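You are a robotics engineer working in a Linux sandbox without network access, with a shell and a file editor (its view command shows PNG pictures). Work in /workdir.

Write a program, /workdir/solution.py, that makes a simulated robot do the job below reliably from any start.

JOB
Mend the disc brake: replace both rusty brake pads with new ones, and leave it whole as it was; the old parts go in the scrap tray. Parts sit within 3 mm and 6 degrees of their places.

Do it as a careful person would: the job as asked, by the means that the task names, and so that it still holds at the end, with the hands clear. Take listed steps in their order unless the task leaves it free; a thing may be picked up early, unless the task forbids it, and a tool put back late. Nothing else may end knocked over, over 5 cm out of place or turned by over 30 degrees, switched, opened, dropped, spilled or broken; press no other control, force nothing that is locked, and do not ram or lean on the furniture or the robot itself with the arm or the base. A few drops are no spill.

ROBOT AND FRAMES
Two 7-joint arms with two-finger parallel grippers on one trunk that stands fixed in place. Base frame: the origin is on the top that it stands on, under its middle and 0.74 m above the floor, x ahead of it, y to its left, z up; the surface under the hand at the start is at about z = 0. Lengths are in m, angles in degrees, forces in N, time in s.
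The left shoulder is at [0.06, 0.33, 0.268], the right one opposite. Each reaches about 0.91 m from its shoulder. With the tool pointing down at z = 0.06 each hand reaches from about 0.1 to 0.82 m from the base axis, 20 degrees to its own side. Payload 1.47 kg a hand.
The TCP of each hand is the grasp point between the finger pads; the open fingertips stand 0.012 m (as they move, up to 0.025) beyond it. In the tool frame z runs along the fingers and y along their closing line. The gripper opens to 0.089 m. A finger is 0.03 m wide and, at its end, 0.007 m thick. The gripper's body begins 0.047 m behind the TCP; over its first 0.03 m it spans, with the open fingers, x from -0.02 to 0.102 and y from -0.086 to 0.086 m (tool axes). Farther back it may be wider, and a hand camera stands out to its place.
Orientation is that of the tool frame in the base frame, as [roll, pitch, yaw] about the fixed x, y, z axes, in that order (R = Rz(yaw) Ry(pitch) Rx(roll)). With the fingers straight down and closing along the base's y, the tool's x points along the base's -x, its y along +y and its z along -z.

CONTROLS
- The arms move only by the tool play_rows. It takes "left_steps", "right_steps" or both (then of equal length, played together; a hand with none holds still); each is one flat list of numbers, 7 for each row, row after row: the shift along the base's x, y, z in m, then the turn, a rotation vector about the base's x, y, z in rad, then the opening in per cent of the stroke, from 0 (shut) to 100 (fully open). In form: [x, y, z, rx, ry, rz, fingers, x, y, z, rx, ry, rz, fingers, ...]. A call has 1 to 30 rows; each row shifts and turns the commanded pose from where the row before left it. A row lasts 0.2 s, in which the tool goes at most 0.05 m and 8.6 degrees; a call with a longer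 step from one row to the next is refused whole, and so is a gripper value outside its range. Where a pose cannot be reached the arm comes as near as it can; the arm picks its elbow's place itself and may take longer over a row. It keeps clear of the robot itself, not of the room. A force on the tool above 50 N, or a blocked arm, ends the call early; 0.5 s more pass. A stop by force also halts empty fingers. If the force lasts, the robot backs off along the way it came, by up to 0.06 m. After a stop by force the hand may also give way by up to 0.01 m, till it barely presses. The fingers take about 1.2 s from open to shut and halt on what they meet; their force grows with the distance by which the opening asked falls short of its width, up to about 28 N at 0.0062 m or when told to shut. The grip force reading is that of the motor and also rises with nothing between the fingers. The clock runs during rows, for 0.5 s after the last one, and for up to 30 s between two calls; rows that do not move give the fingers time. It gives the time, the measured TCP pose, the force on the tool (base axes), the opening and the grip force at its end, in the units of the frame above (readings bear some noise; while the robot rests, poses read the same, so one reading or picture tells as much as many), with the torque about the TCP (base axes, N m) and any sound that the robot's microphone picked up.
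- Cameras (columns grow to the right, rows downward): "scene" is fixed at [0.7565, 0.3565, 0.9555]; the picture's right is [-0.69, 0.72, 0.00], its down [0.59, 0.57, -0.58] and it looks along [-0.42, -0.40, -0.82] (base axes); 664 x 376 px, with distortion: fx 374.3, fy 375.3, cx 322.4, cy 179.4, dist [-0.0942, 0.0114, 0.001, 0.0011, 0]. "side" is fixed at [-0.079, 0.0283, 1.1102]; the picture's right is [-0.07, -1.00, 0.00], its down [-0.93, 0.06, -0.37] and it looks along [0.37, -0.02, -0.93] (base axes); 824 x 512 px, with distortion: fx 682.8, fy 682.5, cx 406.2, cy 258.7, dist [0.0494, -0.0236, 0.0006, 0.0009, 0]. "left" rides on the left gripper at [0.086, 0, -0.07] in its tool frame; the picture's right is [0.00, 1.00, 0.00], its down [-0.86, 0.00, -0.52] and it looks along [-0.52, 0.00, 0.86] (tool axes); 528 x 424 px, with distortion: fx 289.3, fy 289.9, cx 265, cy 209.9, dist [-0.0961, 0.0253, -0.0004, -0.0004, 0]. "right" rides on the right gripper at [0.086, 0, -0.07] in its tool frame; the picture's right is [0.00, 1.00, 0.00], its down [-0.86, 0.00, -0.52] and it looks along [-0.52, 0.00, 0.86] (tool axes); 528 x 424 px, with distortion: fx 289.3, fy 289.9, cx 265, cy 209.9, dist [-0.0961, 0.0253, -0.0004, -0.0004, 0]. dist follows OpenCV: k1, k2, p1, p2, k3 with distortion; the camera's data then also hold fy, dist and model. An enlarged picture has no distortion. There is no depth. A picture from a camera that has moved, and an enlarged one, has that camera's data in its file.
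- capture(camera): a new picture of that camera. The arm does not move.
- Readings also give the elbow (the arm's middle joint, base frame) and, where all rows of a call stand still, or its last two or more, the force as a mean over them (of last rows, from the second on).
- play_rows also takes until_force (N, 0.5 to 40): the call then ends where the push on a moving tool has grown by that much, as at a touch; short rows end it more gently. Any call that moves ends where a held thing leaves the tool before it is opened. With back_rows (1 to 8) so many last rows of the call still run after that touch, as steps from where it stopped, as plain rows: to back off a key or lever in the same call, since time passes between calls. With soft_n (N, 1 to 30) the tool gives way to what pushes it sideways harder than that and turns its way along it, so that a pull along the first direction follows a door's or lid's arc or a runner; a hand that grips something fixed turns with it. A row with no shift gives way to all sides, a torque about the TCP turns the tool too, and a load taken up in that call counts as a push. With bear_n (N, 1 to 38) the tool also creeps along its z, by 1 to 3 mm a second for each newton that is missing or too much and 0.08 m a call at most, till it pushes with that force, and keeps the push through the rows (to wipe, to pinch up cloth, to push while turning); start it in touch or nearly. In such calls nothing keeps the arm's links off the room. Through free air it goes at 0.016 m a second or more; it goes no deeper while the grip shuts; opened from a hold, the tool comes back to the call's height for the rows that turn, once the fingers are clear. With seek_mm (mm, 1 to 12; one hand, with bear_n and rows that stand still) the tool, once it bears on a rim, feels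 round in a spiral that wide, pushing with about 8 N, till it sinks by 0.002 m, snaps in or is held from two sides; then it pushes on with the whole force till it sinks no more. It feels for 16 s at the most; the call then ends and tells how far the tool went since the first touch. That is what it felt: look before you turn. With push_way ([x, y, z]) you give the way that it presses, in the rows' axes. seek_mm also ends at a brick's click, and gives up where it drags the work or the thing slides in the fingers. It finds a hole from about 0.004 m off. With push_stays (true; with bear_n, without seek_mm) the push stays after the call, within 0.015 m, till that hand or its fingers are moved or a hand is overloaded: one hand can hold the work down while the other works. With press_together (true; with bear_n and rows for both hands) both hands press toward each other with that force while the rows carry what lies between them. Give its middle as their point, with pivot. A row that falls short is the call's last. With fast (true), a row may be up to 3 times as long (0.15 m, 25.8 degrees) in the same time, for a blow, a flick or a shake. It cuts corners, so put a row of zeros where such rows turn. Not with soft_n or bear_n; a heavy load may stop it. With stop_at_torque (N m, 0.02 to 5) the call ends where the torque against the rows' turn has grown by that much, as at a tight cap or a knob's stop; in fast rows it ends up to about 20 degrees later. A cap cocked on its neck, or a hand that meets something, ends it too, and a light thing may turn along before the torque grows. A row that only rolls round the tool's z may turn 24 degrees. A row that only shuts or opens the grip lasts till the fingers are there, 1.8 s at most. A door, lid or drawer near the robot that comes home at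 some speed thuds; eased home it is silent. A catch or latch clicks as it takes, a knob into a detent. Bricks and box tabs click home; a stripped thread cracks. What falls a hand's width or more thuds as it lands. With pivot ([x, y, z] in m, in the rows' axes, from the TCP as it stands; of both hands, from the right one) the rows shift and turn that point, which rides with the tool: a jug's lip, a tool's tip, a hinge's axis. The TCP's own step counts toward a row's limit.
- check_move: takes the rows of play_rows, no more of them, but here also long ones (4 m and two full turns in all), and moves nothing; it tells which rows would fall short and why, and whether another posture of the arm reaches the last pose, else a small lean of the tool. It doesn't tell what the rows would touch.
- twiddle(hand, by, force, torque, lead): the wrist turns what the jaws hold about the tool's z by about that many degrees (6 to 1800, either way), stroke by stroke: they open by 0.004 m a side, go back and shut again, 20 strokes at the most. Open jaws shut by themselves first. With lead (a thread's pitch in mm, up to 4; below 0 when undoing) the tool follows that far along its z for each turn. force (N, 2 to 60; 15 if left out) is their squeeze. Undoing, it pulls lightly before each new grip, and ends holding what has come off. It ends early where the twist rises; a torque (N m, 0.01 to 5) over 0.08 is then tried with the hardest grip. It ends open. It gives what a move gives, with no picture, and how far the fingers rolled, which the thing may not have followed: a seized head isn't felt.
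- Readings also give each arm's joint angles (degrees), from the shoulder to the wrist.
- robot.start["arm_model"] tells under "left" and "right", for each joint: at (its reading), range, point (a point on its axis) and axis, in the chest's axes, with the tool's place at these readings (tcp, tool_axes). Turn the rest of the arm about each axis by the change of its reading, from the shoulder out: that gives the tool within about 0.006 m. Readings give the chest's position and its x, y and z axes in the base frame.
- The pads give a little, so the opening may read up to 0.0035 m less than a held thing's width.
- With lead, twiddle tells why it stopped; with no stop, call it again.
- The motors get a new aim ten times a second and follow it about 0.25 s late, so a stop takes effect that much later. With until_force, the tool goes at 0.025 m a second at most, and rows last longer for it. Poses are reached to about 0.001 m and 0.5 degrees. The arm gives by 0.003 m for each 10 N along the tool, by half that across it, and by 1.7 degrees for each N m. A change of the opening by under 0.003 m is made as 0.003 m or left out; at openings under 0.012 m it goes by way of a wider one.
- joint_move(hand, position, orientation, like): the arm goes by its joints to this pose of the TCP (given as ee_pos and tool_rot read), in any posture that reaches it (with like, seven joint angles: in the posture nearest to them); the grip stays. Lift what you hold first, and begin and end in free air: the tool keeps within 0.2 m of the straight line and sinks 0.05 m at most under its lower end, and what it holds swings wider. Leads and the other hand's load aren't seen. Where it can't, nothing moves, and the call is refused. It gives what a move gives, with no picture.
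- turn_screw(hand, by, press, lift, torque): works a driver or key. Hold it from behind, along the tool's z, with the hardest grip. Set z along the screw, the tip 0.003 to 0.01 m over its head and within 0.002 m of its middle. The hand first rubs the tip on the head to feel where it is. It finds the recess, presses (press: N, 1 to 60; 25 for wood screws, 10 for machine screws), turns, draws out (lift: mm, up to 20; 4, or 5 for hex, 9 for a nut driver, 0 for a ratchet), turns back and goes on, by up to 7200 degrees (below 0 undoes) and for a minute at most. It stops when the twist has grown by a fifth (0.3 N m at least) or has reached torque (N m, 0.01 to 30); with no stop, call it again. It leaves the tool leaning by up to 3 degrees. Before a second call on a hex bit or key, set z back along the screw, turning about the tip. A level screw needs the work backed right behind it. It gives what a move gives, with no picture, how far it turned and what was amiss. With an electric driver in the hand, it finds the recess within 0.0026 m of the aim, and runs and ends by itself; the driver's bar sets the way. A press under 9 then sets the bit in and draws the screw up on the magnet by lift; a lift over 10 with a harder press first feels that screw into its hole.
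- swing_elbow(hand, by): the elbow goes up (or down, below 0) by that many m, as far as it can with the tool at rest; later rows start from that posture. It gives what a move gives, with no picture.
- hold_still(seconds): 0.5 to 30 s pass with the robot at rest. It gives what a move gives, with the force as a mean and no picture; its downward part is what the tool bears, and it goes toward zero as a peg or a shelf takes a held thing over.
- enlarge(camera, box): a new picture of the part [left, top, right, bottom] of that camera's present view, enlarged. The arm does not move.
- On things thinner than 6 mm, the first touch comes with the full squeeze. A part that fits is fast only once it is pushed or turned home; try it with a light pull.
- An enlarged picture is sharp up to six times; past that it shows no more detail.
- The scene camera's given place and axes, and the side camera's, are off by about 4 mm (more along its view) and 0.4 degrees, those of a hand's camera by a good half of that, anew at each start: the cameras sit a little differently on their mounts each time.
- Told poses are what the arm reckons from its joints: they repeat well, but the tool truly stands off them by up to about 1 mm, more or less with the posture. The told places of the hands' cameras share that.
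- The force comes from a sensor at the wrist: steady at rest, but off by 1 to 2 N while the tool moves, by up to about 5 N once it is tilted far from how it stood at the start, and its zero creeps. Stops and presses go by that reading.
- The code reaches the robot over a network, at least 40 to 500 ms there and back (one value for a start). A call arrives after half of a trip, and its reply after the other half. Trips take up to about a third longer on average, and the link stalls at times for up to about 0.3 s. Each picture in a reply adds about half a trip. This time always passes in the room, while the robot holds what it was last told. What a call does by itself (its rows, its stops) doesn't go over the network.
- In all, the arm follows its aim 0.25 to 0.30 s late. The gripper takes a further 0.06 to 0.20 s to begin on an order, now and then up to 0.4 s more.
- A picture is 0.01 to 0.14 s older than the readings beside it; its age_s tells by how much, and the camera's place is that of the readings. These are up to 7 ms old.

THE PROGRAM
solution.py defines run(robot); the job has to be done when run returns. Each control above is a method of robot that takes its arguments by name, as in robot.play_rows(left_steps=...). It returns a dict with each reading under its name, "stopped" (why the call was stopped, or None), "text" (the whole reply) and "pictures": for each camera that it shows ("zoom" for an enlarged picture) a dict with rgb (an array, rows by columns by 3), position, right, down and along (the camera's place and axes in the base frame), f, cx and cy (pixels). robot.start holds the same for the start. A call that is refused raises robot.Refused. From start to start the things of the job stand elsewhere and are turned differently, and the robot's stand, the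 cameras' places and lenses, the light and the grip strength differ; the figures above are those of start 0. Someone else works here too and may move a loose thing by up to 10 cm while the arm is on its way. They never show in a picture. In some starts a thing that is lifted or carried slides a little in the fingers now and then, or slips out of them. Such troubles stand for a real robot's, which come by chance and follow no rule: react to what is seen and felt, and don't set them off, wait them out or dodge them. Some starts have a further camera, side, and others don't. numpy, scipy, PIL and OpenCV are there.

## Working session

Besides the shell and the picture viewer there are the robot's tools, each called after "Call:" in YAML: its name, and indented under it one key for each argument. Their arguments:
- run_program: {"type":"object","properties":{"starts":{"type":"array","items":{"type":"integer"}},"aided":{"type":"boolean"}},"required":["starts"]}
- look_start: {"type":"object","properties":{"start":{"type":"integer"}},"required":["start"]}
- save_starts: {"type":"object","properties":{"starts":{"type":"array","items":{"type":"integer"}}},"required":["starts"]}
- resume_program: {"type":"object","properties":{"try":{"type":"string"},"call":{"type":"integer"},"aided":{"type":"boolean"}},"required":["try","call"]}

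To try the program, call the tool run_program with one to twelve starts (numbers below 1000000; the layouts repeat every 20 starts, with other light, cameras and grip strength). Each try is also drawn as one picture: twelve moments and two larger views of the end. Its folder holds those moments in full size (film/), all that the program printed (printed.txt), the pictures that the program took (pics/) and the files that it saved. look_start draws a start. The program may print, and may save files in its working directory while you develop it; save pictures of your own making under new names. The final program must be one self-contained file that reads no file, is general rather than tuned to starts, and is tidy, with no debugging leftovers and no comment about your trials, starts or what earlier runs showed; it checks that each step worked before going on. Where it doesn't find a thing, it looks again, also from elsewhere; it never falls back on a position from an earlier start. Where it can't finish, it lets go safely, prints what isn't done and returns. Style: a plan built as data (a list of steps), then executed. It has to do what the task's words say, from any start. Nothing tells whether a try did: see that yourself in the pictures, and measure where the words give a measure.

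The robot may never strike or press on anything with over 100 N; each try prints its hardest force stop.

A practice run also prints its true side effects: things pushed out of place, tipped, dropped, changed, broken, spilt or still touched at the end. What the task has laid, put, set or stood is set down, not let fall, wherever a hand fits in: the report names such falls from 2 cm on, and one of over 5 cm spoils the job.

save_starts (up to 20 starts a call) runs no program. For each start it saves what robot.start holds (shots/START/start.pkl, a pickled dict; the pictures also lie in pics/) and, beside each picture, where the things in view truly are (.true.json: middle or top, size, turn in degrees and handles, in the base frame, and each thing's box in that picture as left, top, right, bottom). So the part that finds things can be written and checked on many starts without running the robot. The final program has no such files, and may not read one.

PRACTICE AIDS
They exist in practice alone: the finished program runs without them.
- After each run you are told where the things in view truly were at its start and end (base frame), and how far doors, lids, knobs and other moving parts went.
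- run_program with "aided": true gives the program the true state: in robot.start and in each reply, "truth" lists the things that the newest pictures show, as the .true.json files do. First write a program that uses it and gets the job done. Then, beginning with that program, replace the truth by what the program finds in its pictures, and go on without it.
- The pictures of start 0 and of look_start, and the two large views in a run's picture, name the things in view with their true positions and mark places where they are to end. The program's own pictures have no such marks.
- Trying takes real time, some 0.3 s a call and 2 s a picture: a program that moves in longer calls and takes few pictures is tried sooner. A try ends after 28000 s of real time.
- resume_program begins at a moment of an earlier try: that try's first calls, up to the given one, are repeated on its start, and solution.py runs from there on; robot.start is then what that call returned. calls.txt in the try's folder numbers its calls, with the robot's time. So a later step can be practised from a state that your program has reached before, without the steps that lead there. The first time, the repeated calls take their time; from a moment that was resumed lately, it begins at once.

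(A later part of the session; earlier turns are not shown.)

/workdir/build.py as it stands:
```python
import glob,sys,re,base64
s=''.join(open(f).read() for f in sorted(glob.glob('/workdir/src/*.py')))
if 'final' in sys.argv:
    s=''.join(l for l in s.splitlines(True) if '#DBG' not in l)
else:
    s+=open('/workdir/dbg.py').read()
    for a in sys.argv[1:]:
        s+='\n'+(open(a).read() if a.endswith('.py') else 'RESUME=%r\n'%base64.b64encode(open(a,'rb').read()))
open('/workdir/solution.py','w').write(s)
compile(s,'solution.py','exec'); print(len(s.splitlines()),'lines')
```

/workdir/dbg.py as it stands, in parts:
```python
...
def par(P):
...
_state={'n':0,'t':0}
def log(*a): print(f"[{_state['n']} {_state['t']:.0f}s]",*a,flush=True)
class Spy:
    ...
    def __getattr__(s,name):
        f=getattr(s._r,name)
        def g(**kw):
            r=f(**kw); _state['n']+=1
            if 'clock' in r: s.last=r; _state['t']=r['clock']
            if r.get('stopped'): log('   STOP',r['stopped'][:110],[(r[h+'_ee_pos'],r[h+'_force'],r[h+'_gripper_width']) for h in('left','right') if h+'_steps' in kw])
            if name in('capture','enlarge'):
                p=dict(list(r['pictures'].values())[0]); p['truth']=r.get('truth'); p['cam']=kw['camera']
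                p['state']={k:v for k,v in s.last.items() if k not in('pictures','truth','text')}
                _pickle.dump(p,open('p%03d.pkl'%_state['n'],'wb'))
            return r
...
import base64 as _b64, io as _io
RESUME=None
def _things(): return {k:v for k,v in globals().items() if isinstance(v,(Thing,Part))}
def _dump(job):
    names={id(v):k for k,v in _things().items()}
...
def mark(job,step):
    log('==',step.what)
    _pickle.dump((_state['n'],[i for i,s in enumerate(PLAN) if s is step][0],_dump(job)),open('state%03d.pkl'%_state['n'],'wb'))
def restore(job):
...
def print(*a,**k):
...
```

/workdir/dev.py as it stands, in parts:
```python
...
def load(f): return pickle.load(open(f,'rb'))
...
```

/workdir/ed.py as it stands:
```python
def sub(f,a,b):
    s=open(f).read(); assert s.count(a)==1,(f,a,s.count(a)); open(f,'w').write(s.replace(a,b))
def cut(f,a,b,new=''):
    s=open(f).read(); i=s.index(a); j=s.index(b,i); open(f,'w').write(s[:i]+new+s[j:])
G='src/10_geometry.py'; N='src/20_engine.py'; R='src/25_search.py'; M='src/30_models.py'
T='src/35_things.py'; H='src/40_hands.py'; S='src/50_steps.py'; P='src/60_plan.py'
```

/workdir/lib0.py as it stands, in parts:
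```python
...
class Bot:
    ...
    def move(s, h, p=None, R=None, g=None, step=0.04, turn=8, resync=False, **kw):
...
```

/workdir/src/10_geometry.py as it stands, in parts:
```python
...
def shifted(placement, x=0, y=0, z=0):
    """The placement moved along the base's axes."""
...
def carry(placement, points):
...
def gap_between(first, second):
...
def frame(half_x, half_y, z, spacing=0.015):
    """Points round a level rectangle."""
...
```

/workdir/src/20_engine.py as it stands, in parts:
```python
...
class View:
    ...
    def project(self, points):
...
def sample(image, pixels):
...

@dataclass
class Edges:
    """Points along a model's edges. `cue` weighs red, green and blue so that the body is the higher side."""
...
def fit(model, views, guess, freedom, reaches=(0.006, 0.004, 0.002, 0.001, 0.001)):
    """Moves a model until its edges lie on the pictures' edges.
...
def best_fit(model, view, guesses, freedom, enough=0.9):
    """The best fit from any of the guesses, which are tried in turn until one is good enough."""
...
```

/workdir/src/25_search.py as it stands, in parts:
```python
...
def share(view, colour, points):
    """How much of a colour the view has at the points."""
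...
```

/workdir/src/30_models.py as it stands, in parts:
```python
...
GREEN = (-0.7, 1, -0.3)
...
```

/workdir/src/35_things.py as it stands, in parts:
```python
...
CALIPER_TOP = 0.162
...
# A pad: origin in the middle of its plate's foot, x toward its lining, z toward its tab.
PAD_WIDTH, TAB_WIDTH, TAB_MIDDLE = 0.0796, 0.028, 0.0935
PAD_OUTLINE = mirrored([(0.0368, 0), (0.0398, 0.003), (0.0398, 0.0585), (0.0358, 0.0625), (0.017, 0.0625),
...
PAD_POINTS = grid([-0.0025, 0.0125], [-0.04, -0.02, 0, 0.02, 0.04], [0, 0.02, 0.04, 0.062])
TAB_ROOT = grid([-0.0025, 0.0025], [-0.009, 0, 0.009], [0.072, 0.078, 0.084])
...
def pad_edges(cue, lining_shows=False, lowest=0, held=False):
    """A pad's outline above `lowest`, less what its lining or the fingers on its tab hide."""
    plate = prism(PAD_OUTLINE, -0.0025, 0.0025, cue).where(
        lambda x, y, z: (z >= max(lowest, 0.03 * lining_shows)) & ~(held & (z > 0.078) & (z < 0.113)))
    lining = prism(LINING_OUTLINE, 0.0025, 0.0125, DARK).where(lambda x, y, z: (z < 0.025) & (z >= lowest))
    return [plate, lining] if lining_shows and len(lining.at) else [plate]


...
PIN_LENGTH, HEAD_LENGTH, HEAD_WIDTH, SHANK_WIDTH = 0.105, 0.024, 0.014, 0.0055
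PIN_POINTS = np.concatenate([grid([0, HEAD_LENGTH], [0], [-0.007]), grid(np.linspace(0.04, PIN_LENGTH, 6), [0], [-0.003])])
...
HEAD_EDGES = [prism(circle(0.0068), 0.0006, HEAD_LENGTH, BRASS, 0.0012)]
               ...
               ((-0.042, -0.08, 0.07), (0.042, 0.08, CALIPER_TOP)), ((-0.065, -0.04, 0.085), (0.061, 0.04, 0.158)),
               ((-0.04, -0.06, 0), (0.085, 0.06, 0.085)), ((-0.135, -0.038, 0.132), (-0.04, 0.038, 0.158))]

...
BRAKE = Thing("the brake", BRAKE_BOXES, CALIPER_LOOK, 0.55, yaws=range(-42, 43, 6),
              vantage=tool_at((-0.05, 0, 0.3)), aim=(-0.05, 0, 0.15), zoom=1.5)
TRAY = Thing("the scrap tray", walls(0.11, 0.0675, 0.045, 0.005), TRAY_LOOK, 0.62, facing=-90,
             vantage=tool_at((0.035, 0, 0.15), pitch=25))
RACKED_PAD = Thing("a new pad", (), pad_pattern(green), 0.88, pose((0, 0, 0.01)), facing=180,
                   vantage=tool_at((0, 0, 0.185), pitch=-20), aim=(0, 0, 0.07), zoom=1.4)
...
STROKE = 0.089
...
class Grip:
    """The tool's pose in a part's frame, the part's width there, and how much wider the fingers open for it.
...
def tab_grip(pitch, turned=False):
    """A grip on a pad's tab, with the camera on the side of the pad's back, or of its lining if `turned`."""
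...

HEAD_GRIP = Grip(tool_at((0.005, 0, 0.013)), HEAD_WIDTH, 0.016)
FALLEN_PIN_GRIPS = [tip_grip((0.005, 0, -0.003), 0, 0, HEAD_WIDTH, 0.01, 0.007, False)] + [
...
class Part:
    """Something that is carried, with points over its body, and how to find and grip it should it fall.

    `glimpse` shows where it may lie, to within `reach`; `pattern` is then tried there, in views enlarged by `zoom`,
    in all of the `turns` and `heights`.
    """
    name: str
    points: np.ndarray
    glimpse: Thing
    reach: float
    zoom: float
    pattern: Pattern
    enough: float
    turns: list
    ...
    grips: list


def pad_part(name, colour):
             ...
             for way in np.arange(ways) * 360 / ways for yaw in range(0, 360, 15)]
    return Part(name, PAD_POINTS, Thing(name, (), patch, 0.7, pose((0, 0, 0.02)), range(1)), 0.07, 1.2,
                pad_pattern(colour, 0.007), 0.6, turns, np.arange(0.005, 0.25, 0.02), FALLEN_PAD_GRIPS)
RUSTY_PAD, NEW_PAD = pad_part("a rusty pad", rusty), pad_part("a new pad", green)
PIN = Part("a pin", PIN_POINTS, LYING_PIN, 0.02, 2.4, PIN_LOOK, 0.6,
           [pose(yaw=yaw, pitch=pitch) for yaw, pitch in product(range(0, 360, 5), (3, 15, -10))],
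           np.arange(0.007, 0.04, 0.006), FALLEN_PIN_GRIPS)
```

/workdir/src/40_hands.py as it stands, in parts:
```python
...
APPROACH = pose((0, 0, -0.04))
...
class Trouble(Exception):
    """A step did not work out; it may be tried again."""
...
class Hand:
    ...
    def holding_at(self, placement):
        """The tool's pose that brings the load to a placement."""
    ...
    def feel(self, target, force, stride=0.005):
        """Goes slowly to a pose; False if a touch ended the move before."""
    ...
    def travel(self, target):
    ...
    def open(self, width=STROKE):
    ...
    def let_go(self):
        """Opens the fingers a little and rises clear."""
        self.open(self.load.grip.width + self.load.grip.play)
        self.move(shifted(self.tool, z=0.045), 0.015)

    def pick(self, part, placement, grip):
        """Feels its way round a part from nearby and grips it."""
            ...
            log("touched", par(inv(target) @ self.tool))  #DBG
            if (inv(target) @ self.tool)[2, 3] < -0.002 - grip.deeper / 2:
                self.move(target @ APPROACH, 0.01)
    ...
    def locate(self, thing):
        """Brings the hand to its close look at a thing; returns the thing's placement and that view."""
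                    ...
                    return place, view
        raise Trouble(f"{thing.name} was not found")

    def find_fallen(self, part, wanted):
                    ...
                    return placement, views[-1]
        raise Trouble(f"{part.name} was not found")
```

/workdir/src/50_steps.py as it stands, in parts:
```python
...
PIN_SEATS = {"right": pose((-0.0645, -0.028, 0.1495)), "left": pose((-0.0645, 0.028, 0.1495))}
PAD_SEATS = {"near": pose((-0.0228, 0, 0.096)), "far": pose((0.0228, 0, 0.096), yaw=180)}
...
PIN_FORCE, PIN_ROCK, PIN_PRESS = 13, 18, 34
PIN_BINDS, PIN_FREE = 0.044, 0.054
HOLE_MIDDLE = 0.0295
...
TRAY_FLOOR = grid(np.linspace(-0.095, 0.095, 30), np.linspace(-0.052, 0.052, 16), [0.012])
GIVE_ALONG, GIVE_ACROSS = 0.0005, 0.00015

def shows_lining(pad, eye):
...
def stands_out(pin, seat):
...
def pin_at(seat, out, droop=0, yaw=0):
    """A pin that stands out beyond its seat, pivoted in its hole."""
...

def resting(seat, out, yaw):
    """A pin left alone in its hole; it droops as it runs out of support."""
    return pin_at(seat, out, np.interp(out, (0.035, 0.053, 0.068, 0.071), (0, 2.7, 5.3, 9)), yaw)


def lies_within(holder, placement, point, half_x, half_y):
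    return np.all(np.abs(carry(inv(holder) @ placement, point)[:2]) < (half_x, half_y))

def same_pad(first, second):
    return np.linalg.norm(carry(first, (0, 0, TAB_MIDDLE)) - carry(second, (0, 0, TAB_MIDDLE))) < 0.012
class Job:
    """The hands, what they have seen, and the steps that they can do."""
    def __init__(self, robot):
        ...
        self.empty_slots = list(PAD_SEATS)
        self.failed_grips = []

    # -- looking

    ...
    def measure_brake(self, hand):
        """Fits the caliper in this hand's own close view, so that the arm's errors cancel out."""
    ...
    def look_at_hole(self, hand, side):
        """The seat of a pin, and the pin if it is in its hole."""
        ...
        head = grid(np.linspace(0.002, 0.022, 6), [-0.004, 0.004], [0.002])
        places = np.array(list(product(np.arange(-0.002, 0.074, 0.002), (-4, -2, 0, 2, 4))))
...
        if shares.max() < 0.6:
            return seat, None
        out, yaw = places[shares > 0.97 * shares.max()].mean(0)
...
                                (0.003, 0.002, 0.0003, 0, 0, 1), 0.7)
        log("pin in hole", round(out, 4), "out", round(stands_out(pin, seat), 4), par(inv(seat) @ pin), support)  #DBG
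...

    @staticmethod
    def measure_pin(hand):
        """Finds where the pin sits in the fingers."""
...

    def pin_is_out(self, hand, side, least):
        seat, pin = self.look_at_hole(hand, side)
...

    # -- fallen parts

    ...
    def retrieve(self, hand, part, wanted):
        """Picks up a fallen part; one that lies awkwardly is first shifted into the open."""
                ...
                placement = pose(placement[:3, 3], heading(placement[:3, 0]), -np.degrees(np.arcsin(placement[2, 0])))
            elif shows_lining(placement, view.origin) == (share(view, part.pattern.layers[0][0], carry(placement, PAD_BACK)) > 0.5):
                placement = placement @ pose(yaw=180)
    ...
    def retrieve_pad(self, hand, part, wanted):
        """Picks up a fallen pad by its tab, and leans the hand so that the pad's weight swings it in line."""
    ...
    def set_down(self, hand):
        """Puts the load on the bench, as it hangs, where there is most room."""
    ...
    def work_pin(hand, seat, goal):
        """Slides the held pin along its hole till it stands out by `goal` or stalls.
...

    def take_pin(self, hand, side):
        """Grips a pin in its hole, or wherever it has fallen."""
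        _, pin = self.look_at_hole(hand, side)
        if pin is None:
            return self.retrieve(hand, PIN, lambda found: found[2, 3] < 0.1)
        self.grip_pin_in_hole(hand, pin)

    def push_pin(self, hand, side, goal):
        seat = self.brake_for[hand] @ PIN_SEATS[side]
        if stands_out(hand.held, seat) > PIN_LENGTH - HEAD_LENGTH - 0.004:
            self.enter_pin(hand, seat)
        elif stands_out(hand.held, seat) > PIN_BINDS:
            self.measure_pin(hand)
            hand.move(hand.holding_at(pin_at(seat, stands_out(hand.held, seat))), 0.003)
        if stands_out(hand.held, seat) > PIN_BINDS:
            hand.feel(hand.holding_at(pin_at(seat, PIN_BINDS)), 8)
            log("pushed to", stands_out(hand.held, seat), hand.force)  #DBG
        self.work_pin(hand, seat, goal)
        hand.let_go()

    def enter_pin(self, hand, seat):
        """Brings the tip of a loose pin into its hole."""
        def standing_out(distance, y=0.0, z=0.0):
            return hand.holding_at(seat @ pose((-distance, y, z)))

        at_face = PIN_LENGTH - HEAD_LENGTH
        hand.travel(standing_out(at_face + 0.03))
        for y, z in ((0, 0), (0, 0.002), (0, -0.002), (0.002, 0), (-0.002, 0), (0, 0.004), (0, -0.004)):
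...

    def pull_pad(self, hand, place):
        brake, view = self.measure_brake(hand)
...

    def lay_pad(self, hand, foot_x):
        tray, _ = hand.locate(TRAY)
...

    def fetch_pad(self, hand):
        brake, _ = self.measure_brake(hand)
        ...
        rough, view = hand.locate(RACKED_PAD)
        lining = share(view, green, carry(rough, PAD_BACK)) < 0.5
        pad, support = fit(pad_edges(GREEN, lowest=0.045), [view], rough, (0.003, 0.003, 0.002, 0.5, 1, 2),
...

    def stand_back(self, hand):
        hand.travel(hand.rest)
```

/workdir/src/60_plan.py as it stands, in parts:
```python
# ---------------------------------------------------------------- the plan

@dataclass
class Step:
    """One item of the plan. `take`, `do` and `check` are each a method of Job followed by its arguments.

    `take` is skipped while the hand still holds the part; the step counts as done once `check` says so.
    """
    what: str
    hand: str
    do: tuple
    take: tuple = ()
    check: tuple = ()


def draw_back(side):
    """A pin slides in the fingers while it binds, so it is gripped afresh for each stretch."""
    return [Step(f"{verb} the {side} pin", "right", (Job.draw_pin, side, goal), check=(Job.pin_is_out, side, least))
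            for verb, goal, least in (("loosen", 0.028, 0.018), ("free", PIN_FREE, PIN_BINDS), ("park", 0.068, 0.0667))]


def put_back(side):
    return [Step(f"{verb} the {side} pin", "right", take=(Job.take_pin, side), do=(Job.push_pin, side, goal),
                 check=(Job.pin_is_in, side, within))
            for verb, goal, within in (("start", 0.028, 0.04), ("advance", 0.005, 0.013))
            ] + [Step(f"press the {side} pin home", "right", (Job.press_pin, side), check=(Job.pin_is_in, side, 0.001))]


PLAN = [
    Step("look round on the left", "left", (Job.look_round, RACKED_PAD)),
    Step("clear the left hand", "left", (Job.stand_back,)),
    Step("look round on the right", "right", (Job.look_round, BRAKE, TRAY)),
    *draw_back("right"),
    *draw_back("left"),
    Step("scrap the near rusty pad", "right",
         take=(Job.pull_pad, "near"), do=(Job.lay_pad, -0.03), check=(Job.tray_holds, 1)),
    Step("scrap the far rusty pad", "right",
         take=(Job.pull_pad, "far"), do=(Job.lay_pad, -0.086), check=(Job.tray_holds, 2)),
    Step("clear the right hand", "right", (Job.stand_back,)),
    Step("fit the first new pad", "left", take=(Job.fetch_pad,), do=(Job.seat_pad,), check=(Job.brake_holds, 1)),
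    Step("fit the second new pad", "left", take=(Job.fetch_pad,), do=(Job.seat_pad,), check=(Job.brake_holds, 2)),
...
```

```bash
cd /workdir && for s in 16 6 0; do echo "--- $s"; grep "== \|pin in hole\|pushed\|pad seated\|pad down\|pin in hand\|tray cov" runs/024_start$s/log.txt | cut -c1-150 | awk '/==/{printf "\n%s |",$0;next}{ $1="";$2=""; printf "%s |",$0}' | cut -c1-420; done
```

```text
--- 16

[0 0s] == look round on the left |
[4 2s] == clear the left hand |
[5 6s] == look round on the right |
[9 8s] == loosen the right pin |  pin in hole -0.0002 out -0.0008 [ 0.8 -0. -0.1 0. 0. 0.2] 1.0 |  pin in hole 0.0263 out 0.0266 [-26.6 1. -0.1 0. 0. -1. ] 0.953125 |
[35 47s] == free the right pin |  pin in hole 0.0264 out 0.0265 [-26.5 0.9 -0.1 0. 0. -0.9] 0.9375 |  pin in hole 0.055 out 0.0549 [-54.8 1.5 -4.6 0. -3. -1.2] 0.984375 |
[60 80s] == park the right pin |  pin in hole 0.0544 out 0.0549 [-54.8 1.3 -4.5 0. -2.9 -1. ] 0.984375 |  pin in hole 0.069 out 0.0689 [-68.3 -0.4 -11.4 0. -6.5 -0. ] 0.7580645161290323 |
[79 104s] == loosen the left pin |  pin in hole -0.0013 out -0.0009 [ 0.9 0.3 -0.1 0. 0. -1.6] 0.984375 |  pin in hole 0.0257 out 0.0258 [-25.8 0.5 -0.1 0. 0. -0.4] 0.890625 |
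[104 137s] == free the left pin |  pin in hole 0.0257 out 0.0257 [-25.7 0.5 -0.2 0. 0. -0.3] 0.9375 |  pin in hole 0.057 out 0.0571 [-56.9 1.7 -5.2 0. -3.4 -1.3] 1.0 |
[127 167s] == park the left pin |  pin in hole 0.057 out 0.057 [-56.8 1.6 -5.2 0. -3.4 -1.2] 0.984375 |  pin in hole 0.067 out 0.0676 [-67.2 -1.2 -8.8 0. -5.1 0.8] 0.9354838709677419 |
[146 190s] == scrap the near rusty pad |  tray covered 0.30614406 |
[173 231s] == scrap the far rusty pad |  tray covered 0.47622335 |
[204 279s] == clear the right hand |
[206 283s] == fit the first new pad |  pad down [-0.4 0.1 -1.1 0.1 0.2 -0.1] [2.2 2.3 3.2] |  pad seated near [0. 0. 0. 0. 0. 0.] 0.0 0.00045417994 |  pad seated far [-0.3 0.4 -0. -0. -0.2 0. ] 0.9833333333333333 1.0 |
[239 333s] == fit the second new pad |  pad down [ 0.8 -0.8 -1.7 -0.3 0.1 0.2] [2.3 1.2 1.1] |  pad seated near [-0.3 -0.2 1.3 0.1 -0.3 -0.1] 0.9333333333333333 1.0 |  pad seated far [-0.3 0.5 -0.2 0. -0.2 -0. ] 0.9833333333333333 1.0 |
[272 379s] == clear the left hand |
[273 383s] == start the left pin |  pin in hole 0.067 out 0.0678 [-67.4 -1.3 -8.8 0. -5.1 0.6] 0.9516129032258065 |  pin in hand [ 0.3 -0.6 -4.1 -0. -1.8 0.1] [158. -49.5 136.9 0. -6.8 0.5] 1.0 |  pushed to 0.045228736044879383 [-4.1 0.7 0. ] |  pin in hole 0.028 out 0.0283 [-28.3 -0.2 -0.1 0. 0. 0.1] 0.9375 |
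[297 418s] == advance the left pin |  pin in hole 0.028 out 0.0284 [-28.4 -0.1 -0.1 -0. 0. 0. ] 0.921875 |  pin in hole 0.0063 out 0.006 [-6. 0.8 -0.1 0. 0. -1.5] 1.0 |
[320 447s] == press the left pin home |  pin in hole 0.0063 out 0.0061 [-6.1 0.9 -0.1 0. 0. -1.7] 0.984375 |  pin in hole 0.0 out -0.0008 [ 0.8 0.7 -0.1 0. 0. -2.6] 0.875 |
[332 462s] == start the right pin |  pin in hole 0.069 out 0.0691 [-68.4 -0.7 -11.4 0. -6.5 -0. ] 0.8709677419354839 |  pin in hand [ 0.9 -0.3 -4.4 -0. -2. 0.2] [ 157.2 -104.7 134.2 -0. -8.4 -0.1] 1.0 |  pushed to 0.04540227543880142 [-4.4 0.6 -0.5] |  pin in hole 0.028 out 0.0283 [-28.3 1.5 -0.1 0. 0. -1.5] 0.9375 |
[355 493s] == advance the right pin |  pin in hole 0.028 out 0.0282 [-28.2 1.3 -0.1 0. 0. -1.2] 0.9375 |  pin in hole 0.006 out 0.0064 [-6.4 1.1 -0.1 0. 0. -1.3] 1.0 |
[383 532s] == press the right pin home |  pin in hole 0.006 out 0.0065 [-6.5 1.2 -0.1 0. 0. -1.3] 1.0 |  pin in hole 0.0 out -0.0007 [ 0.7 0.2 -0.1 0. 0. -0.1] 0.96875 |
[395 547s] == clear the right hand |
--- 6

[0 0s] == look round on the left |
[4 2s] == clear the left hand |
[5 6s] == look round on the right |
[9 8s] == loosen the right pin |  pin in hole -0.0002 out -0.001 [ 1. -0.2 -0.1 0. 0. 0.5] 0.96875 |  pin in hole 0.025 out 0.0247 [-24.7 1. -0.1 0. 0. -1.4] 0.8125 |
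[39 58s] == free the right pin |  pin in hole 0.0248 out 0.0248 [-24.8 1.2 -0.1 0. 0. -1.6] 0.78125 |  pin in hole 0.053 out 0.0539 [-53.7 3.1 -4.1 -0. -2.7 -1.9] 0.734375 |
[66 99s] == park the right pin |  pin in hole 0.0527 out 0.054 [-53.9 2.2 -4. 0. -2.6 -1.5] 0.984375 |  pin in hole 0.067 out 0.0673 [-67. -0.2 -8.8 0. -5.1 -0.1] 0.967741935483871 |
[85 125s] == loosen the left pin |  pin in hole -0.0007 out -0.0011 [ 1.1 0.5 -0.1 0. 0. -1.5] 1.0 |  pin in hole 0.0276 out 0.027 [-26.9 0.8 -0.1 0. 0. -0.3] 0.921875 |
[111 164s] == free the left pin |  pin in hole 0.0276 out 0.0271 [-27.1 0.7 -0.1 0. 0. -0.3] 0.859375 |  pin in hole 0.055 out 0.0552 [-55. -0.8 -4.6 0. -3. 0.7] 0.84375 |
[133 196s] == park the left pin |  pin in hole 0.055 out 0.0554 [-55.2 -0.9 -4.6 0. -3. 0.5] 0.765625 |  pin in hole 0.067 out 0.0677 [-67.3 -1.7 -8.8 0. -5.1 0.9] 0.9516129032258065 |
[150 219s] == scrap the near rusty pad |  tray covered 0.30207634 |
[178 264s] == scrap the far rusty pad |  tray covered 0.5111379 |
[211 318s] == clear the right hand |
[213 322s] == fit the first new pad |  pad down [-1.4 0.1 -1. -0.1 0.2 0.2] [0.4 3.7 4.5] |  pad seated near [ 0. 0. 0. 0. 0. -0.] 0.0 0.0005170345 |  pad seated far [-0.3 0.6 -0.3 0.2 -0.3 -0. ] 0.9833333333333333 1.0 |
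[241 375s] == fit the second new pad |  pad down [ 0.9 -0.7 -1.6 -0.3 -0.1 0.1] [ 2.8 -0.8 1.9] |  pad seated near [-0.2 -0.6 2.2 -0.1 -0.2 0. ] 0.9333333333333333 1.0 |  pad seated far [-0.3 0.4 0.2 0.1 -0.2 0.1] 0.9833333333333333 1.0 |
[272 425s] == clear the left hand |
[273 430s] == start the left pin |  pin in hole 0.067 out 0.0674 [-67. -1.7 -8.8 0. -5.1 0.8] 0.967741935483871 |  pin in hand [ 0.6 -0.3 -3.3 -0. -1.1 0.4] [207.3 -1.1 136.7 -0.2 -6.2 1.3] 1.0 |  pushed to 0.044547937149525624 [-3.5 2.6 0.6] |  pin in hole 0.0302 out 0.0295 [-29.5 0.4 -0.1 0. 0. -0.1] 0.90625 |
[298 469s] == advance the left pin |  pin in hole 0.0294 out 0.0291 [-29.1 0.1 -0.1 0. 0. 0.4] 0.9375 |  pin in hole 0.008 out 0.0069 [-6.9 -0.3 -0.1 0. 0. -0.2] 1.0 |
[322 505s] == press the left pin home |  pin in hole 0.008 out 0.0069 [-6.9 -0.2 -0.1 0. 0. -0.2] 1.0 |  pin in hole -0.001 out -0.0015 [ 1.6 -0.4 -0.1 0. 0. -0.1] 1.0 |
[334 522s] == start the right pin |  pin in hole 0.067 out 0.0671 [-66.7 0.2 -8.8 0. -5.1 -0.3] 0.7096774193548387 |  pin in hand [ 0.5 0. -2.4 -0. -0.5 0.3] [207.5 -54.8 137.8 -0.1 -5.5 -0. ] 1.0 |  pushed to 0.04525001234358031 [-3.1 2.2 0.4] |  pin in hole 0.0302 out 0.0301 [-30. 1.9 -0.1 0. 0. -1.6] 0.875 |
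[358 558s] == advance the right pin |  pin in hole 0.03 out 0.0297 [-29.6 1.8 -0.1 0. 0. -1.8] 0.953125 |  pin in hole 0.01 out 0.0097 [-9.6 1.3 -0.1 0. 0. -0.8] 1.0 |
[387 602s] == press the right pin home |  pin in hole 0.01 out 0.0097 [-9.7 1.4 -0.1 0. 0. -1.2] 1.0 |  pin in hole -0.001 out -0.0017 [ 1.7 0.5 -0.1 0. 0. -0.5] 0.96875 |
[399 620s] == clear the right hand |
--- 0

[0 0s] == look round on the left |
[4 3s] == clear the left hand |
[5 5s] == look round on the right |
[9 7s] == loosen the right pin |  pin in hole -0.0006 out -0.0011 [ 1.1 -0. -0. 0. 0. 0.4] 0.96875 |  pin in hole 0.03 out 0.0297 [-29.7 0.2 -0.1 0. 0. -0.7] 0.890625 |
[30 37s] == free the right pin |  pin in hole 0.03 out 0.0297 [-29.7 0. -0.1 0. 0. -0.7] 0.921875 |  pin in hole 0.055 out 0.0552 [-55.1 1. -4.6 -0. -3. -1. ] 0.734375 |
[51 62s] == park the right pin |  pin in hole 0.0547 out 0.0551 [-55. 0.8 -4.5 0. -3. -0.9] 0.75 |  pin in hole 0.067 out 0.0677 [-67.3 0.4 -8.8 0. -5.1 -0.1] 0.967741935483871 |
[68 83s] == loosen the left pin |  pin in hole 0.0 out -0.0009 [ 0.9 0.2 -0.1 0. 0. -1.3] 1.0 |  pin in hole 0.0263 out 0.0265 [-26.5 -0.2 -0.1 0. 0. 0.5] 0.859375 |
[94 116s] == free the left pin |  pin in hole 0.026 out 0.0265 [-26.5 -0.3 -0.1 0. 0. 0.6] 0.796875 |  pin in hole 0.053 out 0.0533 [-53.2 -0.8 -4. 0. -2.7 0.9] 0.953125 |
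[118 146s] == park the left pin |  pin in hole 0.053 out 0.0534 [-53.3 -1. -4.1 0. -2.7 0.9] 0.953125 |  pin in hole 0.069 out 0.068 [-67.3 -0.1 -11.2 0. -6.5 -0.1] 0.967741935483871 |
[134 165s] == scrap the near rusty pad |  tray covered 0.31189704 |
[164 205s] == scrap the far rusty pad |  tray covered 0.49404824 |
[194 250s] == clear the right hand |
[196 254s] == fit the first new pad |  pad down [-0.2 0.8 -0.7 0.4 0.3 -0. ] [ 0.6 -0.2 2.2] |  pad seated near [0. 0. 0. 0. 0. 0.] 0.0 4.689105e-05 |  pad seated far [-0.2 0.4 -1. 0.1 -0.1 0. ] 0.9666666666666667 1.0 |
[229 303s] == fit the second new pad |  pad down [ 0.2 -0.2 -0.7 0. 0.2 -0. ] [2.5 0.4 1.6] |  pad seated near [-0.1 0. 2.4 0. -0.1 -0.1] 0.9333333333333333 1.0 |  pad seated far [-0.3 0.3 -0.7 0.1 -0.2 0. ] 0.9666666666666667 1.0 |
[260 346s] == clear the left hand |
[261 350s] == start the left pin |  pin in hole 0.069 out 0.0682 [-67.6 -0.3 -11.2 -0. -6.5 0.1] 0.967741935483871 |  pin in hand [-0.6 -0.9 -1.8 -0. -0.5 0.3] [257.2 -48.5 137.1 0.2 -6.9 0.4] 0.9814814814814815 |  pushed to 0.0461720279010122 [-5.1 0.1 -0.5] |  pin in hole 0.026 out 0.0265 [-26.5 -0.4 -0.1 0. 0. 0.6] 0.859375 |
[285 385s] == advance the left pin |  pin in hole 0.026 out 0.0265 [-26.5 -0.2 -0.1 0. 0. 0.2] 0.859375 |  pin in hole 0.006 out 0.0053 [-5.3 -1. -0.1 0. 0. 0.9] 1.0 |
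[311 416s] == press the left pin home |  pin in hole 0.006 out 0.0051 [-5.1 -0.7 -0.1 0. 0. 0.3] 1.0 |  pin in hole -0.0007 out -0.0008 [ 0.8 -0.2 -0.1 0. 0. -0.6] 1.0 |
[323 431s] == start the right pin |  pin in hole 0.067 out 0.0679 [-67.5 0.3 -8.8 0. -5.1 -0. ] 0.967741935483871 |  pin in hand [-0.5 -0.8 -3. -0. -1.4 0.1] [ 257.6 -104.1 138. 0.2 -6.5 0.2] 1.0 |  pushed to 0.04597696352185619 [-4.4 -0.1 -0.4] |  pin in hole 0.026 out 0.0266 [-26.5 1. -0.1 0. 0. -1.4] 0.859375 |
[346 458s] == advance the right pin |  pin in hole 0.026 out 0.0266 [-26.6 0.9 -0.1 0. 0. -1.3] 0.859375 |  pin in hole 0.004 out 0.0046 [-4.6 0.9 -0.1 0. 0. -1. ] 1.0 |
[369 487s] == press the right pin home |  pin in hole 0.004 out 0.0044 [-4.4 0.8 -0.1 0. 0. -0.8] 1.0 |  pin in hole -0.0002 out -0.0008 [ 0.8 0. -0.1 -0. 0. 0. ] 0.984375 |
[379 500s] == clear the right hand |
```

```bash
cd /workdir && cat > t_k.py <<'E'
from dev import *
ims=[]
for r,n in (('024_start0',260),('024_start6',272),('024_start16',146),('024_start17',82)):
    p=load(f'runs/{r}/p{n:03d}.pkl'); ims.append(p['rgb'][:,:,::-1]); print(p['rgb'].shape)
cv2.imwrite('v/a.png',np.vstack([np.hstack(ims[:2]),np.hstack(ims[2:])]))
E
python3 t_k.py
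```

```text
(425, 528, 3)
(425, 528, 3)
(425, 528, 3)
(425, 528, 3)
```

View /workdir/v/a.png

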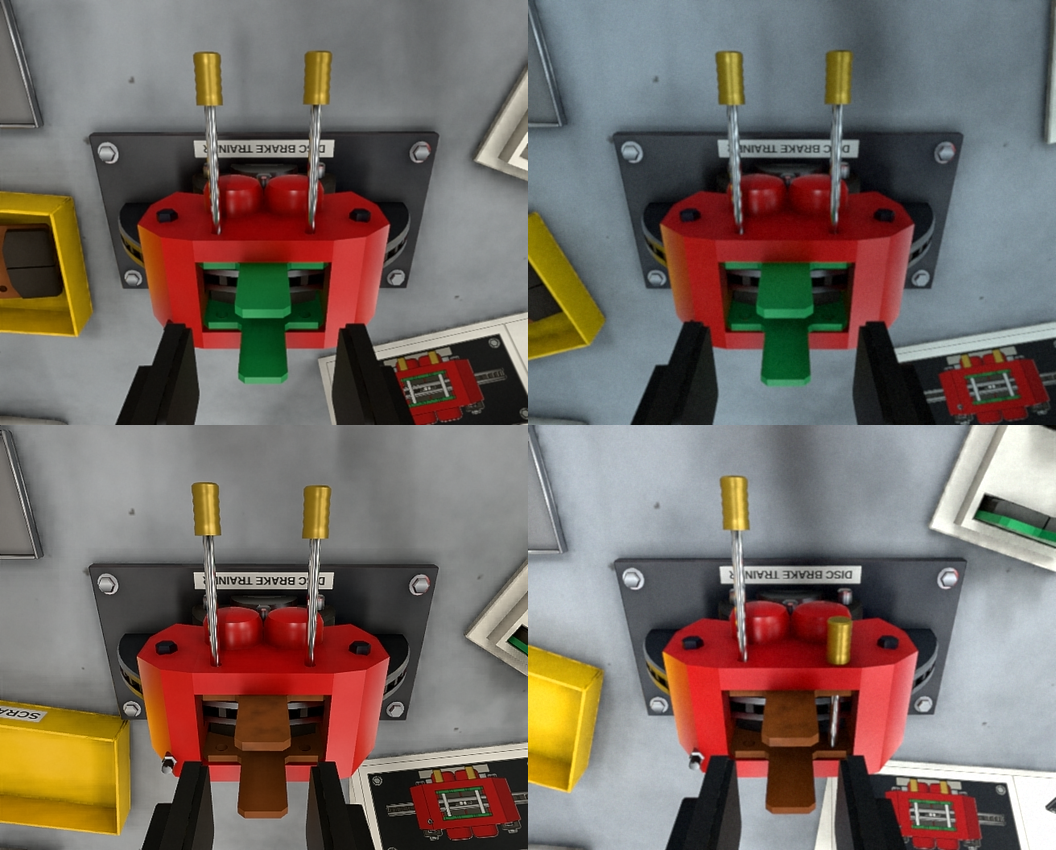

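```bash
cd /workdir && python3 - <<'E'
from ed import *
# ---- things
sub(T,'PAD_WIDTH, TAB_WIDTH, TAB_MIDDLE = 0.0796, 0.028, 0.0935','PAD_WIDTH, TAB_WIDTH, TAB_MIDDLE = 0.0796, 0.028, 0.088')
sub(T,'(z > 0.078) & (z < 0.113)','(z > 0.072) & (z < 0.113)')
sub(T,"               ((-0.04, -0.06, 0), (0.085, 0.06, 0.085)), ((-0.135, -0.038, 0.132), (-0.04, 0.038, 0.158))]","               ((-0.04, -0.06, 0), (0.085, 0.06, 0.085)), ((-0.135, -0.038, 0.13), (-0.04, 0.038, 0.158))]")
sub(T,"HEAD_GRIP = Grip(","PULL_GRIPS = {turned: tab_grip(-35, turned) for turned in (False, True)}\nHEAD_GRIP = Grip(")
sub(T,'''    points: np.ndarray
    glimpse: Thing''','''    colour: callable
    points: np.ndarray
    glimpse: Thing''')
sub(T,'return Part(name, PAD_POINTS,','return Part(name, colour, PAD_POINTS,')
sub(T,'PIN = Part("a pin", PIN_POINTS,','PIN = Part("a pin", brass, PIN_POINTS,')
# ---- hands
s=open(H).read().replace('lost_at','left_at'); open(H,'w').write(s)
sub(H,'''        self.open(self.load.grip.width + self.load.grip.play)
        self.move(shifted(self.tool, z=0.045), 0.015)''','''        self.left_at = carry(self.held, self.load.part.points.mean(0))
        self.open(self.load.grip.width + self.load.grip.play)
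        self.move(shifted(self.tool, z=0.045), 0.015)''')
sub(H,"        self.load, self.left_at = Load(part, grip, inv(self.tool) @ placement), None","        self.load = Load(part, grip, inv(self.tool) @ placement)")
sub(H,"< -0.002 - grip.deeper / 2:","< -0.002:")
# ---- steps
s=open(S).read().replace('lost_at','left_at'); open(S,'w').write(s)
sub(S,"(0.035, 0.053, 0.068, 0.071), (0, 2.7, 5.3, 9))","(0.035, 0.053, 0.064, 0.068, 0.071), (0, 2.7, 4.5, 6.3, 9))")
cut(S,'def resting','def lies_within','''def droop_at(out):
    """How far a pin that is left alone in its hole droops, as it runs out of support."""
    return np.interp(out, (0.035, 0.053, 0.064, 0.068, 0.071), (0, 2.7, 4.5, 6.3, 9))


''')
sub(S,'''        places = np.array(list(product(np.arange(-0.002, 0.074, 0.002), (-4, -2, 0, 2, 4))))
        shares = np.array([sample(mask, view.project(carry(resting(seat, *place), head))).mean() for place in places])
''','''        places = np.array([(out, droop_at(out), yaw) for out in np.arange(-0.002, 0.074, 0.002) for yaw in range(-4, 5, 2)])
        shares = np.array([sample(mask, view.project(carry(pin_at(seat, *place), head))).mean() for place in places])
''')
sub(S,'''        out, yaw = places[shares > 0.97 * shares.max()].mean(0)
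        pin, support = best_fit(HEAD_EDGES, view, [resting(seat, out + more, yaw) for more in (0, 0.004, -0.004)],
''','''        out, droop, yaw = places[shares > 0.97 * shares.max()].mean(0)
        pin, support = best_fit(HEAD_EDGES, view, [pin_at(seat, out + more, droop, yaw) for more in (0, 0.004, -0.004)],
''')
cut(S,'    def pin_is_out','    # -- fallen parts','''    def pin_stands_out(self, hand, side, least, most):
        seat, pin = self.look_at_hole(hand, side)
        return pin is not None and least < stands_out(pin, seat) < most

    def tray_holds_more(self, hand):
        hand.open()
        tray, view = hand.locate(TRAY)
        covered = 1 - share(view, yellow, carry(tray, TRAY_FLOOR))
        log("tray covered", covered, "rim", share(view, yellow, carry(tray, TRAY_RIM)))  #DBG
        if covered < self.tray_covered + 0.08 or share(view, yellow, carry(tray, TRAY_RIM)) < 0.9:
            return False
        self.tray_covered = covered
        return True

    def brake_holds(self, hand, count):
        brake, view = self.measure_brake(hand)
        self.empty_slots = []
        for place, seat in PAD_SEATS.items():
            pad, support = fit(pad_edges(GREEN, lowest=0.07), [view], brake @ seat, (0.0003, 0.001, 0.003, 1, 0.2, 0.5))
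            there = share(view, green, carry(brake @ seat, TAB_ROOT))
            log("pad seated", place, par(inv(brake @ seat) @ pad), support, there)  #DBG
            if there < 0.6 or support < 0.6 or gap_between(pad, brake @ seat) > 0.005:
                self.empty_slots.append(place)
        return len(PAD_SEATS) - len(self.empty_slots) >= count

''')
sub(S,"GIVE_ALONG, GIVE_ACROSS =","TRAY_RIM = frame(0.106, 0.0635, 0.043, 0.005)\nGIVE_ALONG, GIVE_ACROSS =")
sub(S,"        self.failed_grips = []\n","        self.failed_grips = []\n        self.tray_covered = 0\n")
cut(S,'    @staticmethod\n    def grip_pin_in_hole','    def enter_pin','''    def take_pin(self, hand, side):
        """Grips a pin in its hole, or wherever it has fallen."""
        _, pin = self.look_at_hole(hand, side)
        if pin is None:
            return self.retrieve(hand, PIN, lambda found: found[2, 3] < 0.1)
        hand.move(shifted(pin @ HEAD_GRIP.tool, z=0.09))
        hand.pick(PIN, pin, HEAD_GRIP)

    def slide_pin(self, hand, side, goal):
        """Slides the held pin till it stands out by `goal`, and leaves it resting in its hole."""
        seat = self.brake_for[hand] @ PIN_SEATS[side]
        if stands_out(hand.held, seat) > PIN_AT_FACE - 0.005:
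            self.enter_pin(hand, seat)
        if stands_out(hand.held, seat) > PIN_BINDS > goal:
            self.measure_pin(hand)
            hand.move(hand.holding_at(pin_at(seat, stands_out(hand.held, seat))), 0.003)
            hand.feel(hand.holding_at(pin_at(seat, PIN_BINDS)), 8)
            log("pushed to", stands_out(hand.held, seat), hand.force)  #DBG
        if min(goal, stands_out(hand.held, seat)) < PIN_BINDS:
            self.work_pin(hand, seat, min(goal, PIN_FREE))
        elif hand.feel(hand.holding_at(pin_at(seat, goal)), 10, 0.003):
            hand.move(hand.holding_at(pin_at(seat, goal, 0.7 * droop_at(goal))), 0.002)
        hand.let_go()

''')
s=open(S).read().replace("        at_face = PIN_LENGTH - HEAD_LENGTH\n","").replace("at_face","PIN_AT_FACE"); open(S,'w').write(s)
sub(S,"PIN_BINDS, PIN_FREE = 0.044, 0.054","PIN_BINDS, PIN_FREE, PIN_AT_FACE = 0.044, 0.054, PIN_LENGTH - HEAD_LENGTH")
cut(S,'    def pull_pad','    def lay_pad','''    def pull_pad(self, hand, part, places):
        """Lifts a pad out of one of the slots; False if there is none, or if that has failed before."""
        brake, view = self.measure_brake(hand)
        for pad in (brake @ PAD_SEATS[place] for place in places):
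            grip = PULL_GRIPS[shows_lining(pad, view.origin)]
            log("there", share(view, part.colour, carry(pad, TAB_ROOT)))  #DBG
            if share(view, part.colour, carry(pad, TAB_ROOT)) > 0.7 and self.failed_grips.count(grip) < 2:
                self.failed_grips.append(grip)
                hand.travel(shifted(pad @ grip.tool @ APPROACH, z=0.03))
                hand.pick(part, pad, grip)
                self.failed_grips.clear()
                hand.move(shifted(pad @ grip.tool, z=0.04), 0.006)
                hand.move(shifted(pad @ grip.tool, z=0.09), 0.012)
                return True
        return False

    def take_rusty_pad(self, hand, place):
        def wanted(pad):
            return not (place == "near" and same_pad(pad, self.seen[BRAKE] @ PAD_SEATS["far"])
                        or lies_in_tray(pad, self.seen[TRAY]))

        if not self.pull_pad(hand, RUSTY_PAD, [place]):
            self.retrieve_pad(hand, RUSTY_PAD, wanted)

''')
cut(S,'def lies_within','def same_pad','''def lies_in_tray(pad, tray):
    body = carry(inv(tray) @ pad, PAD_POINTS)
    return np.all(np.abs(body[:, :2]) < (0.112, 0.07)) and body[:, 2].mean() < 0.045


''')
cut(S,'    def fetch_pad','        lining = share','''    def take_new_pad(self, hand):
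        """Takes a pad that sits badly in its slot, else one that has fallen, else the next from the holder."""
        def wanted(pad):
            return not any(same_pad(pad, self.seen[BRAKE] @ seat)
                           for place, seat in PAD_SEATS.items() if place not in self.empty_slots)

        if self.pull_pad(hand, NEW_PAD, self.empty_slots):
            return
        ways = [lambda: self.unrack_pad(hand), lambda: self.retrieve_pad(hand, NEW_PAD, wanted)]
        first, second = ways if hand.left_at is None else reversed(ways)
        try:
            first()
        except NotFound:
            second()

    def unrack_pad(self, hand):
        rough, view = hand.locate(RACKED_PAD)
''')
sub(H,'''@dataclass
class Load:''','''class NotFound(Trouble):
    """A thing was looked for from all the lookouts in vain."""


@dataclass
class Load:''')
sub(H,'raise Trouble(f"{thing.name} was not found")','raise NotFound(f"{thing.name} was not found")')
sub(H,'raise Trouble(f"{part.name} was not found")','raise NotFound(f"{part.name} was not found")')
sub(S,'''    def stand_back(self, hand):
        hand.travel(hand.rest)
''','''    def stand_back(self, hand):
        """Goes to rest. A part still in hand is left in the caliper if it sits in it, else set down on the bench."""
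        if hand.load:
            points = carry(inv(self.seen[BRAKE]) @ hand.held, hand.load.part.points)
            if np.any(np.all(np.abs(points) < (0.04, 0.045, CALIPER_TOP), axis=1)):
                hand.let_go()
            else:
                self.set_down(hand)
        hand.travel(hand.rest)
''')
sub(S,"share(view, part.pattern.layers[0][0], carry","share(view, part.colour, carry")
sub(S,"                hand.left_at = carry(move, middle)\n","")
# ---- plan
open(P,'w').write('''# ---------------------------------------------------------------- the plan

@dataclass
class Step:
    """One item of the plan. `take`, `do` and `check` are each a method of Job followed by its arguments.

    `take` is skipped while the hand still holds the part; the step counts as done once `check` says so.
    If a `vital` step fails, the later ones cannot be done.
    """
    what: str
    hand: str
    do: tuple
    take: tuple = ()
    check: tuple = ()
    vital: bool = True


def pin_step(verb, side, goal, least, most):
    """A pin slides in the fingers while it binds, so it is gripped afresh and measured for each stretch."""
    return Step(f"{verb} the {side} pin", "right", take=(Job.take_pin, side), do=(Job.slide_pin, side, goal),
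                check=(Job.pin_stands_out, side, least, most))


def draw_back(side):
    """The pin ends clear of both pads, with its tip still resting in the caliper's wall."""
    return [pin_step("loosen", side, 0.028, 0.018, 1),
            pin_step("free", side, PIN_FREE, PIN_BINDS, 1),
            pin_step("park", side, 0.0675, 0.0662, 0.0695)]


def put_back(side):
    return [pin_step("start", side, 0.028, -1, 0.04),
            pin_step("advance", side, 0.005, -1, 0.013),
            Step(f"press the {side} pin home", "right", (Job.press_pin, side),
                 check=(Job.pin_stands_out, side, -1, 0.0005), vital=False)]


def clear(hand):
    return Step(f"clear the {hand} hand", hand, (Job.stand_back,))


PLAN = [
    Step("look round on the left", "left", (Job.look_round, RACKED_PAD)),
    clear("left"),
    Step("look round on the right", "right", (Job.look_round, BRAKE, TRAY)),
    *draw_back("right"),
    *draw_back("left"),
    Step("scrap the near rusty pad", "right",
         take=(Job.take_rusty_pad, "near"), do=(Job.lay_pad, -0.03), check=(Job.tray_holds_more,), vital=False),
    Step("scrap the far rusty pad", "right",
         take=(Job.take_rusty_pad, "far"), do=(Job.lay_pad, -0.086), check=(Job.tray_holds_more,), vital=False),
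    clear("right"),
    Step("fit the first new pad", "left", take=(Job.take_new_pad,), do=(Job.seat_pad,), check=(Job.brake_holds, 1)),
    Step("fit the second new pad", "left", take=(Job.take_new_pad,), do=(Job.seat_pad,), check=(Job.brake_holds, 2)),
    clear("left"),
    *put_back("left"),
    *put_back("right"),
    clear("right"),
]
ATTEMPTS = 6


def carry_out(job, step):
    """Tries a step till its check passes; False if it never does."""
    hand = getattr(job, step.hand)

    def call(method, *arguments):
        try:
            outcome = method(job, hand, *arguments)
            return outcome is None or outcome
        except (Trouble, hand.robot.Refused) as trouble:
            print(f"{step.what}: {trouble}")
            return False

    for _ in range(ATTEMPTS):
        mark(job, step)  #DBG
        worked = (hand.load or not step.take or call(*step.take)) and call(*step.do)
        if not hand.load and (call(*step.check) if step.check else worked):
            hand.left_at = None
            job.failed_grips.clear()
            return True
    return False


def run(robot):
    robot = Spy(robot)  #DBG
    job, undone = Job(robot), []
    first = restore(job)  #DBG
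    for index, step in enumerate(PLAN):
        if not first <= index <= LAST: continue  #DBG
        if not carry_out(job, step):
            undone.append(step)
            carry_out(job, clear(step.hand))
            if step.vital:
                undone += PLAN[index + 1:]
                break
    print("Not done: " + "; ".join(step.what for step in undone) if undone else "Done.")
''')
E
python3 - <<'E'
from ed import *
sub('dbg.py',"RESUME=None","RESUME=None\nLAST=99\nDROP=None")
sub('dbg.py',"""        def g(**kw):
            r=f(**kw); _state['n']+=1
""","""        def g(**kw):
            if name=='play_rows' and DROP:
                r=DROP(s,kw)
                if r: s.last=r; return r
            r=f(**kw); _state['n']+=1
""")
sub('dbg.py',"    log('==',step.what)\n","    log('==',step.what); _state['job']=job; _state['step']=step.what\n")
E
cat > drop.py <<'E'
import random as _random
def _drop(spy,kw):
    job=_state.get('job'); step=_state.get('step')
    if job is None: return
    if 'rng' not in _state: _state['rng']=_random.Random(str(spy.start['left_ee_pos'])+SALT); _state['dropped']=set()
    rng=_state['rng']; side='left' if 'left_steps' in kw else 'right'; hand=getattr(job,side); key=side+'_steps'
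    if not hand.load or step in _state['dropped'] or not any(w in step for w in WHERE): return
    rows=np.array(kw[key]).reshape(-1,7)
    if rng.random()>RATE*(len(rows)+4): return
    _state['dropped'].add(step); k=rng.randrange(len(rows))
    rows=rows[:k+3].copy(); wide=min(100,100*(hand.load.grip.width+0.01)/STROKE); rows[k:,6]=wide
    def go(rows):
        _state['n']+=1; return spy._r.play_rows(**{key:[float(v) for v in np.ravel(rows)]})
    go(rows); go([[0]*6+[wide]]*2); r=dict(go([[0]*6+[0]]))
    log('DROPPED',hand.load.part.name,'at',r[side+'_ee_pos'],'width',r[side+'_gripper_width'])
    r['stopped']='the held thing left the tool'; return r
DROP=_drop; RATE=0.012; WHERE=('scrap','fit'); SALT='a'
LAST=[s.what for s in PLAN].index('fit the second new pad')
E
python3 build.py drop.py
```

```text
1489 lines
```

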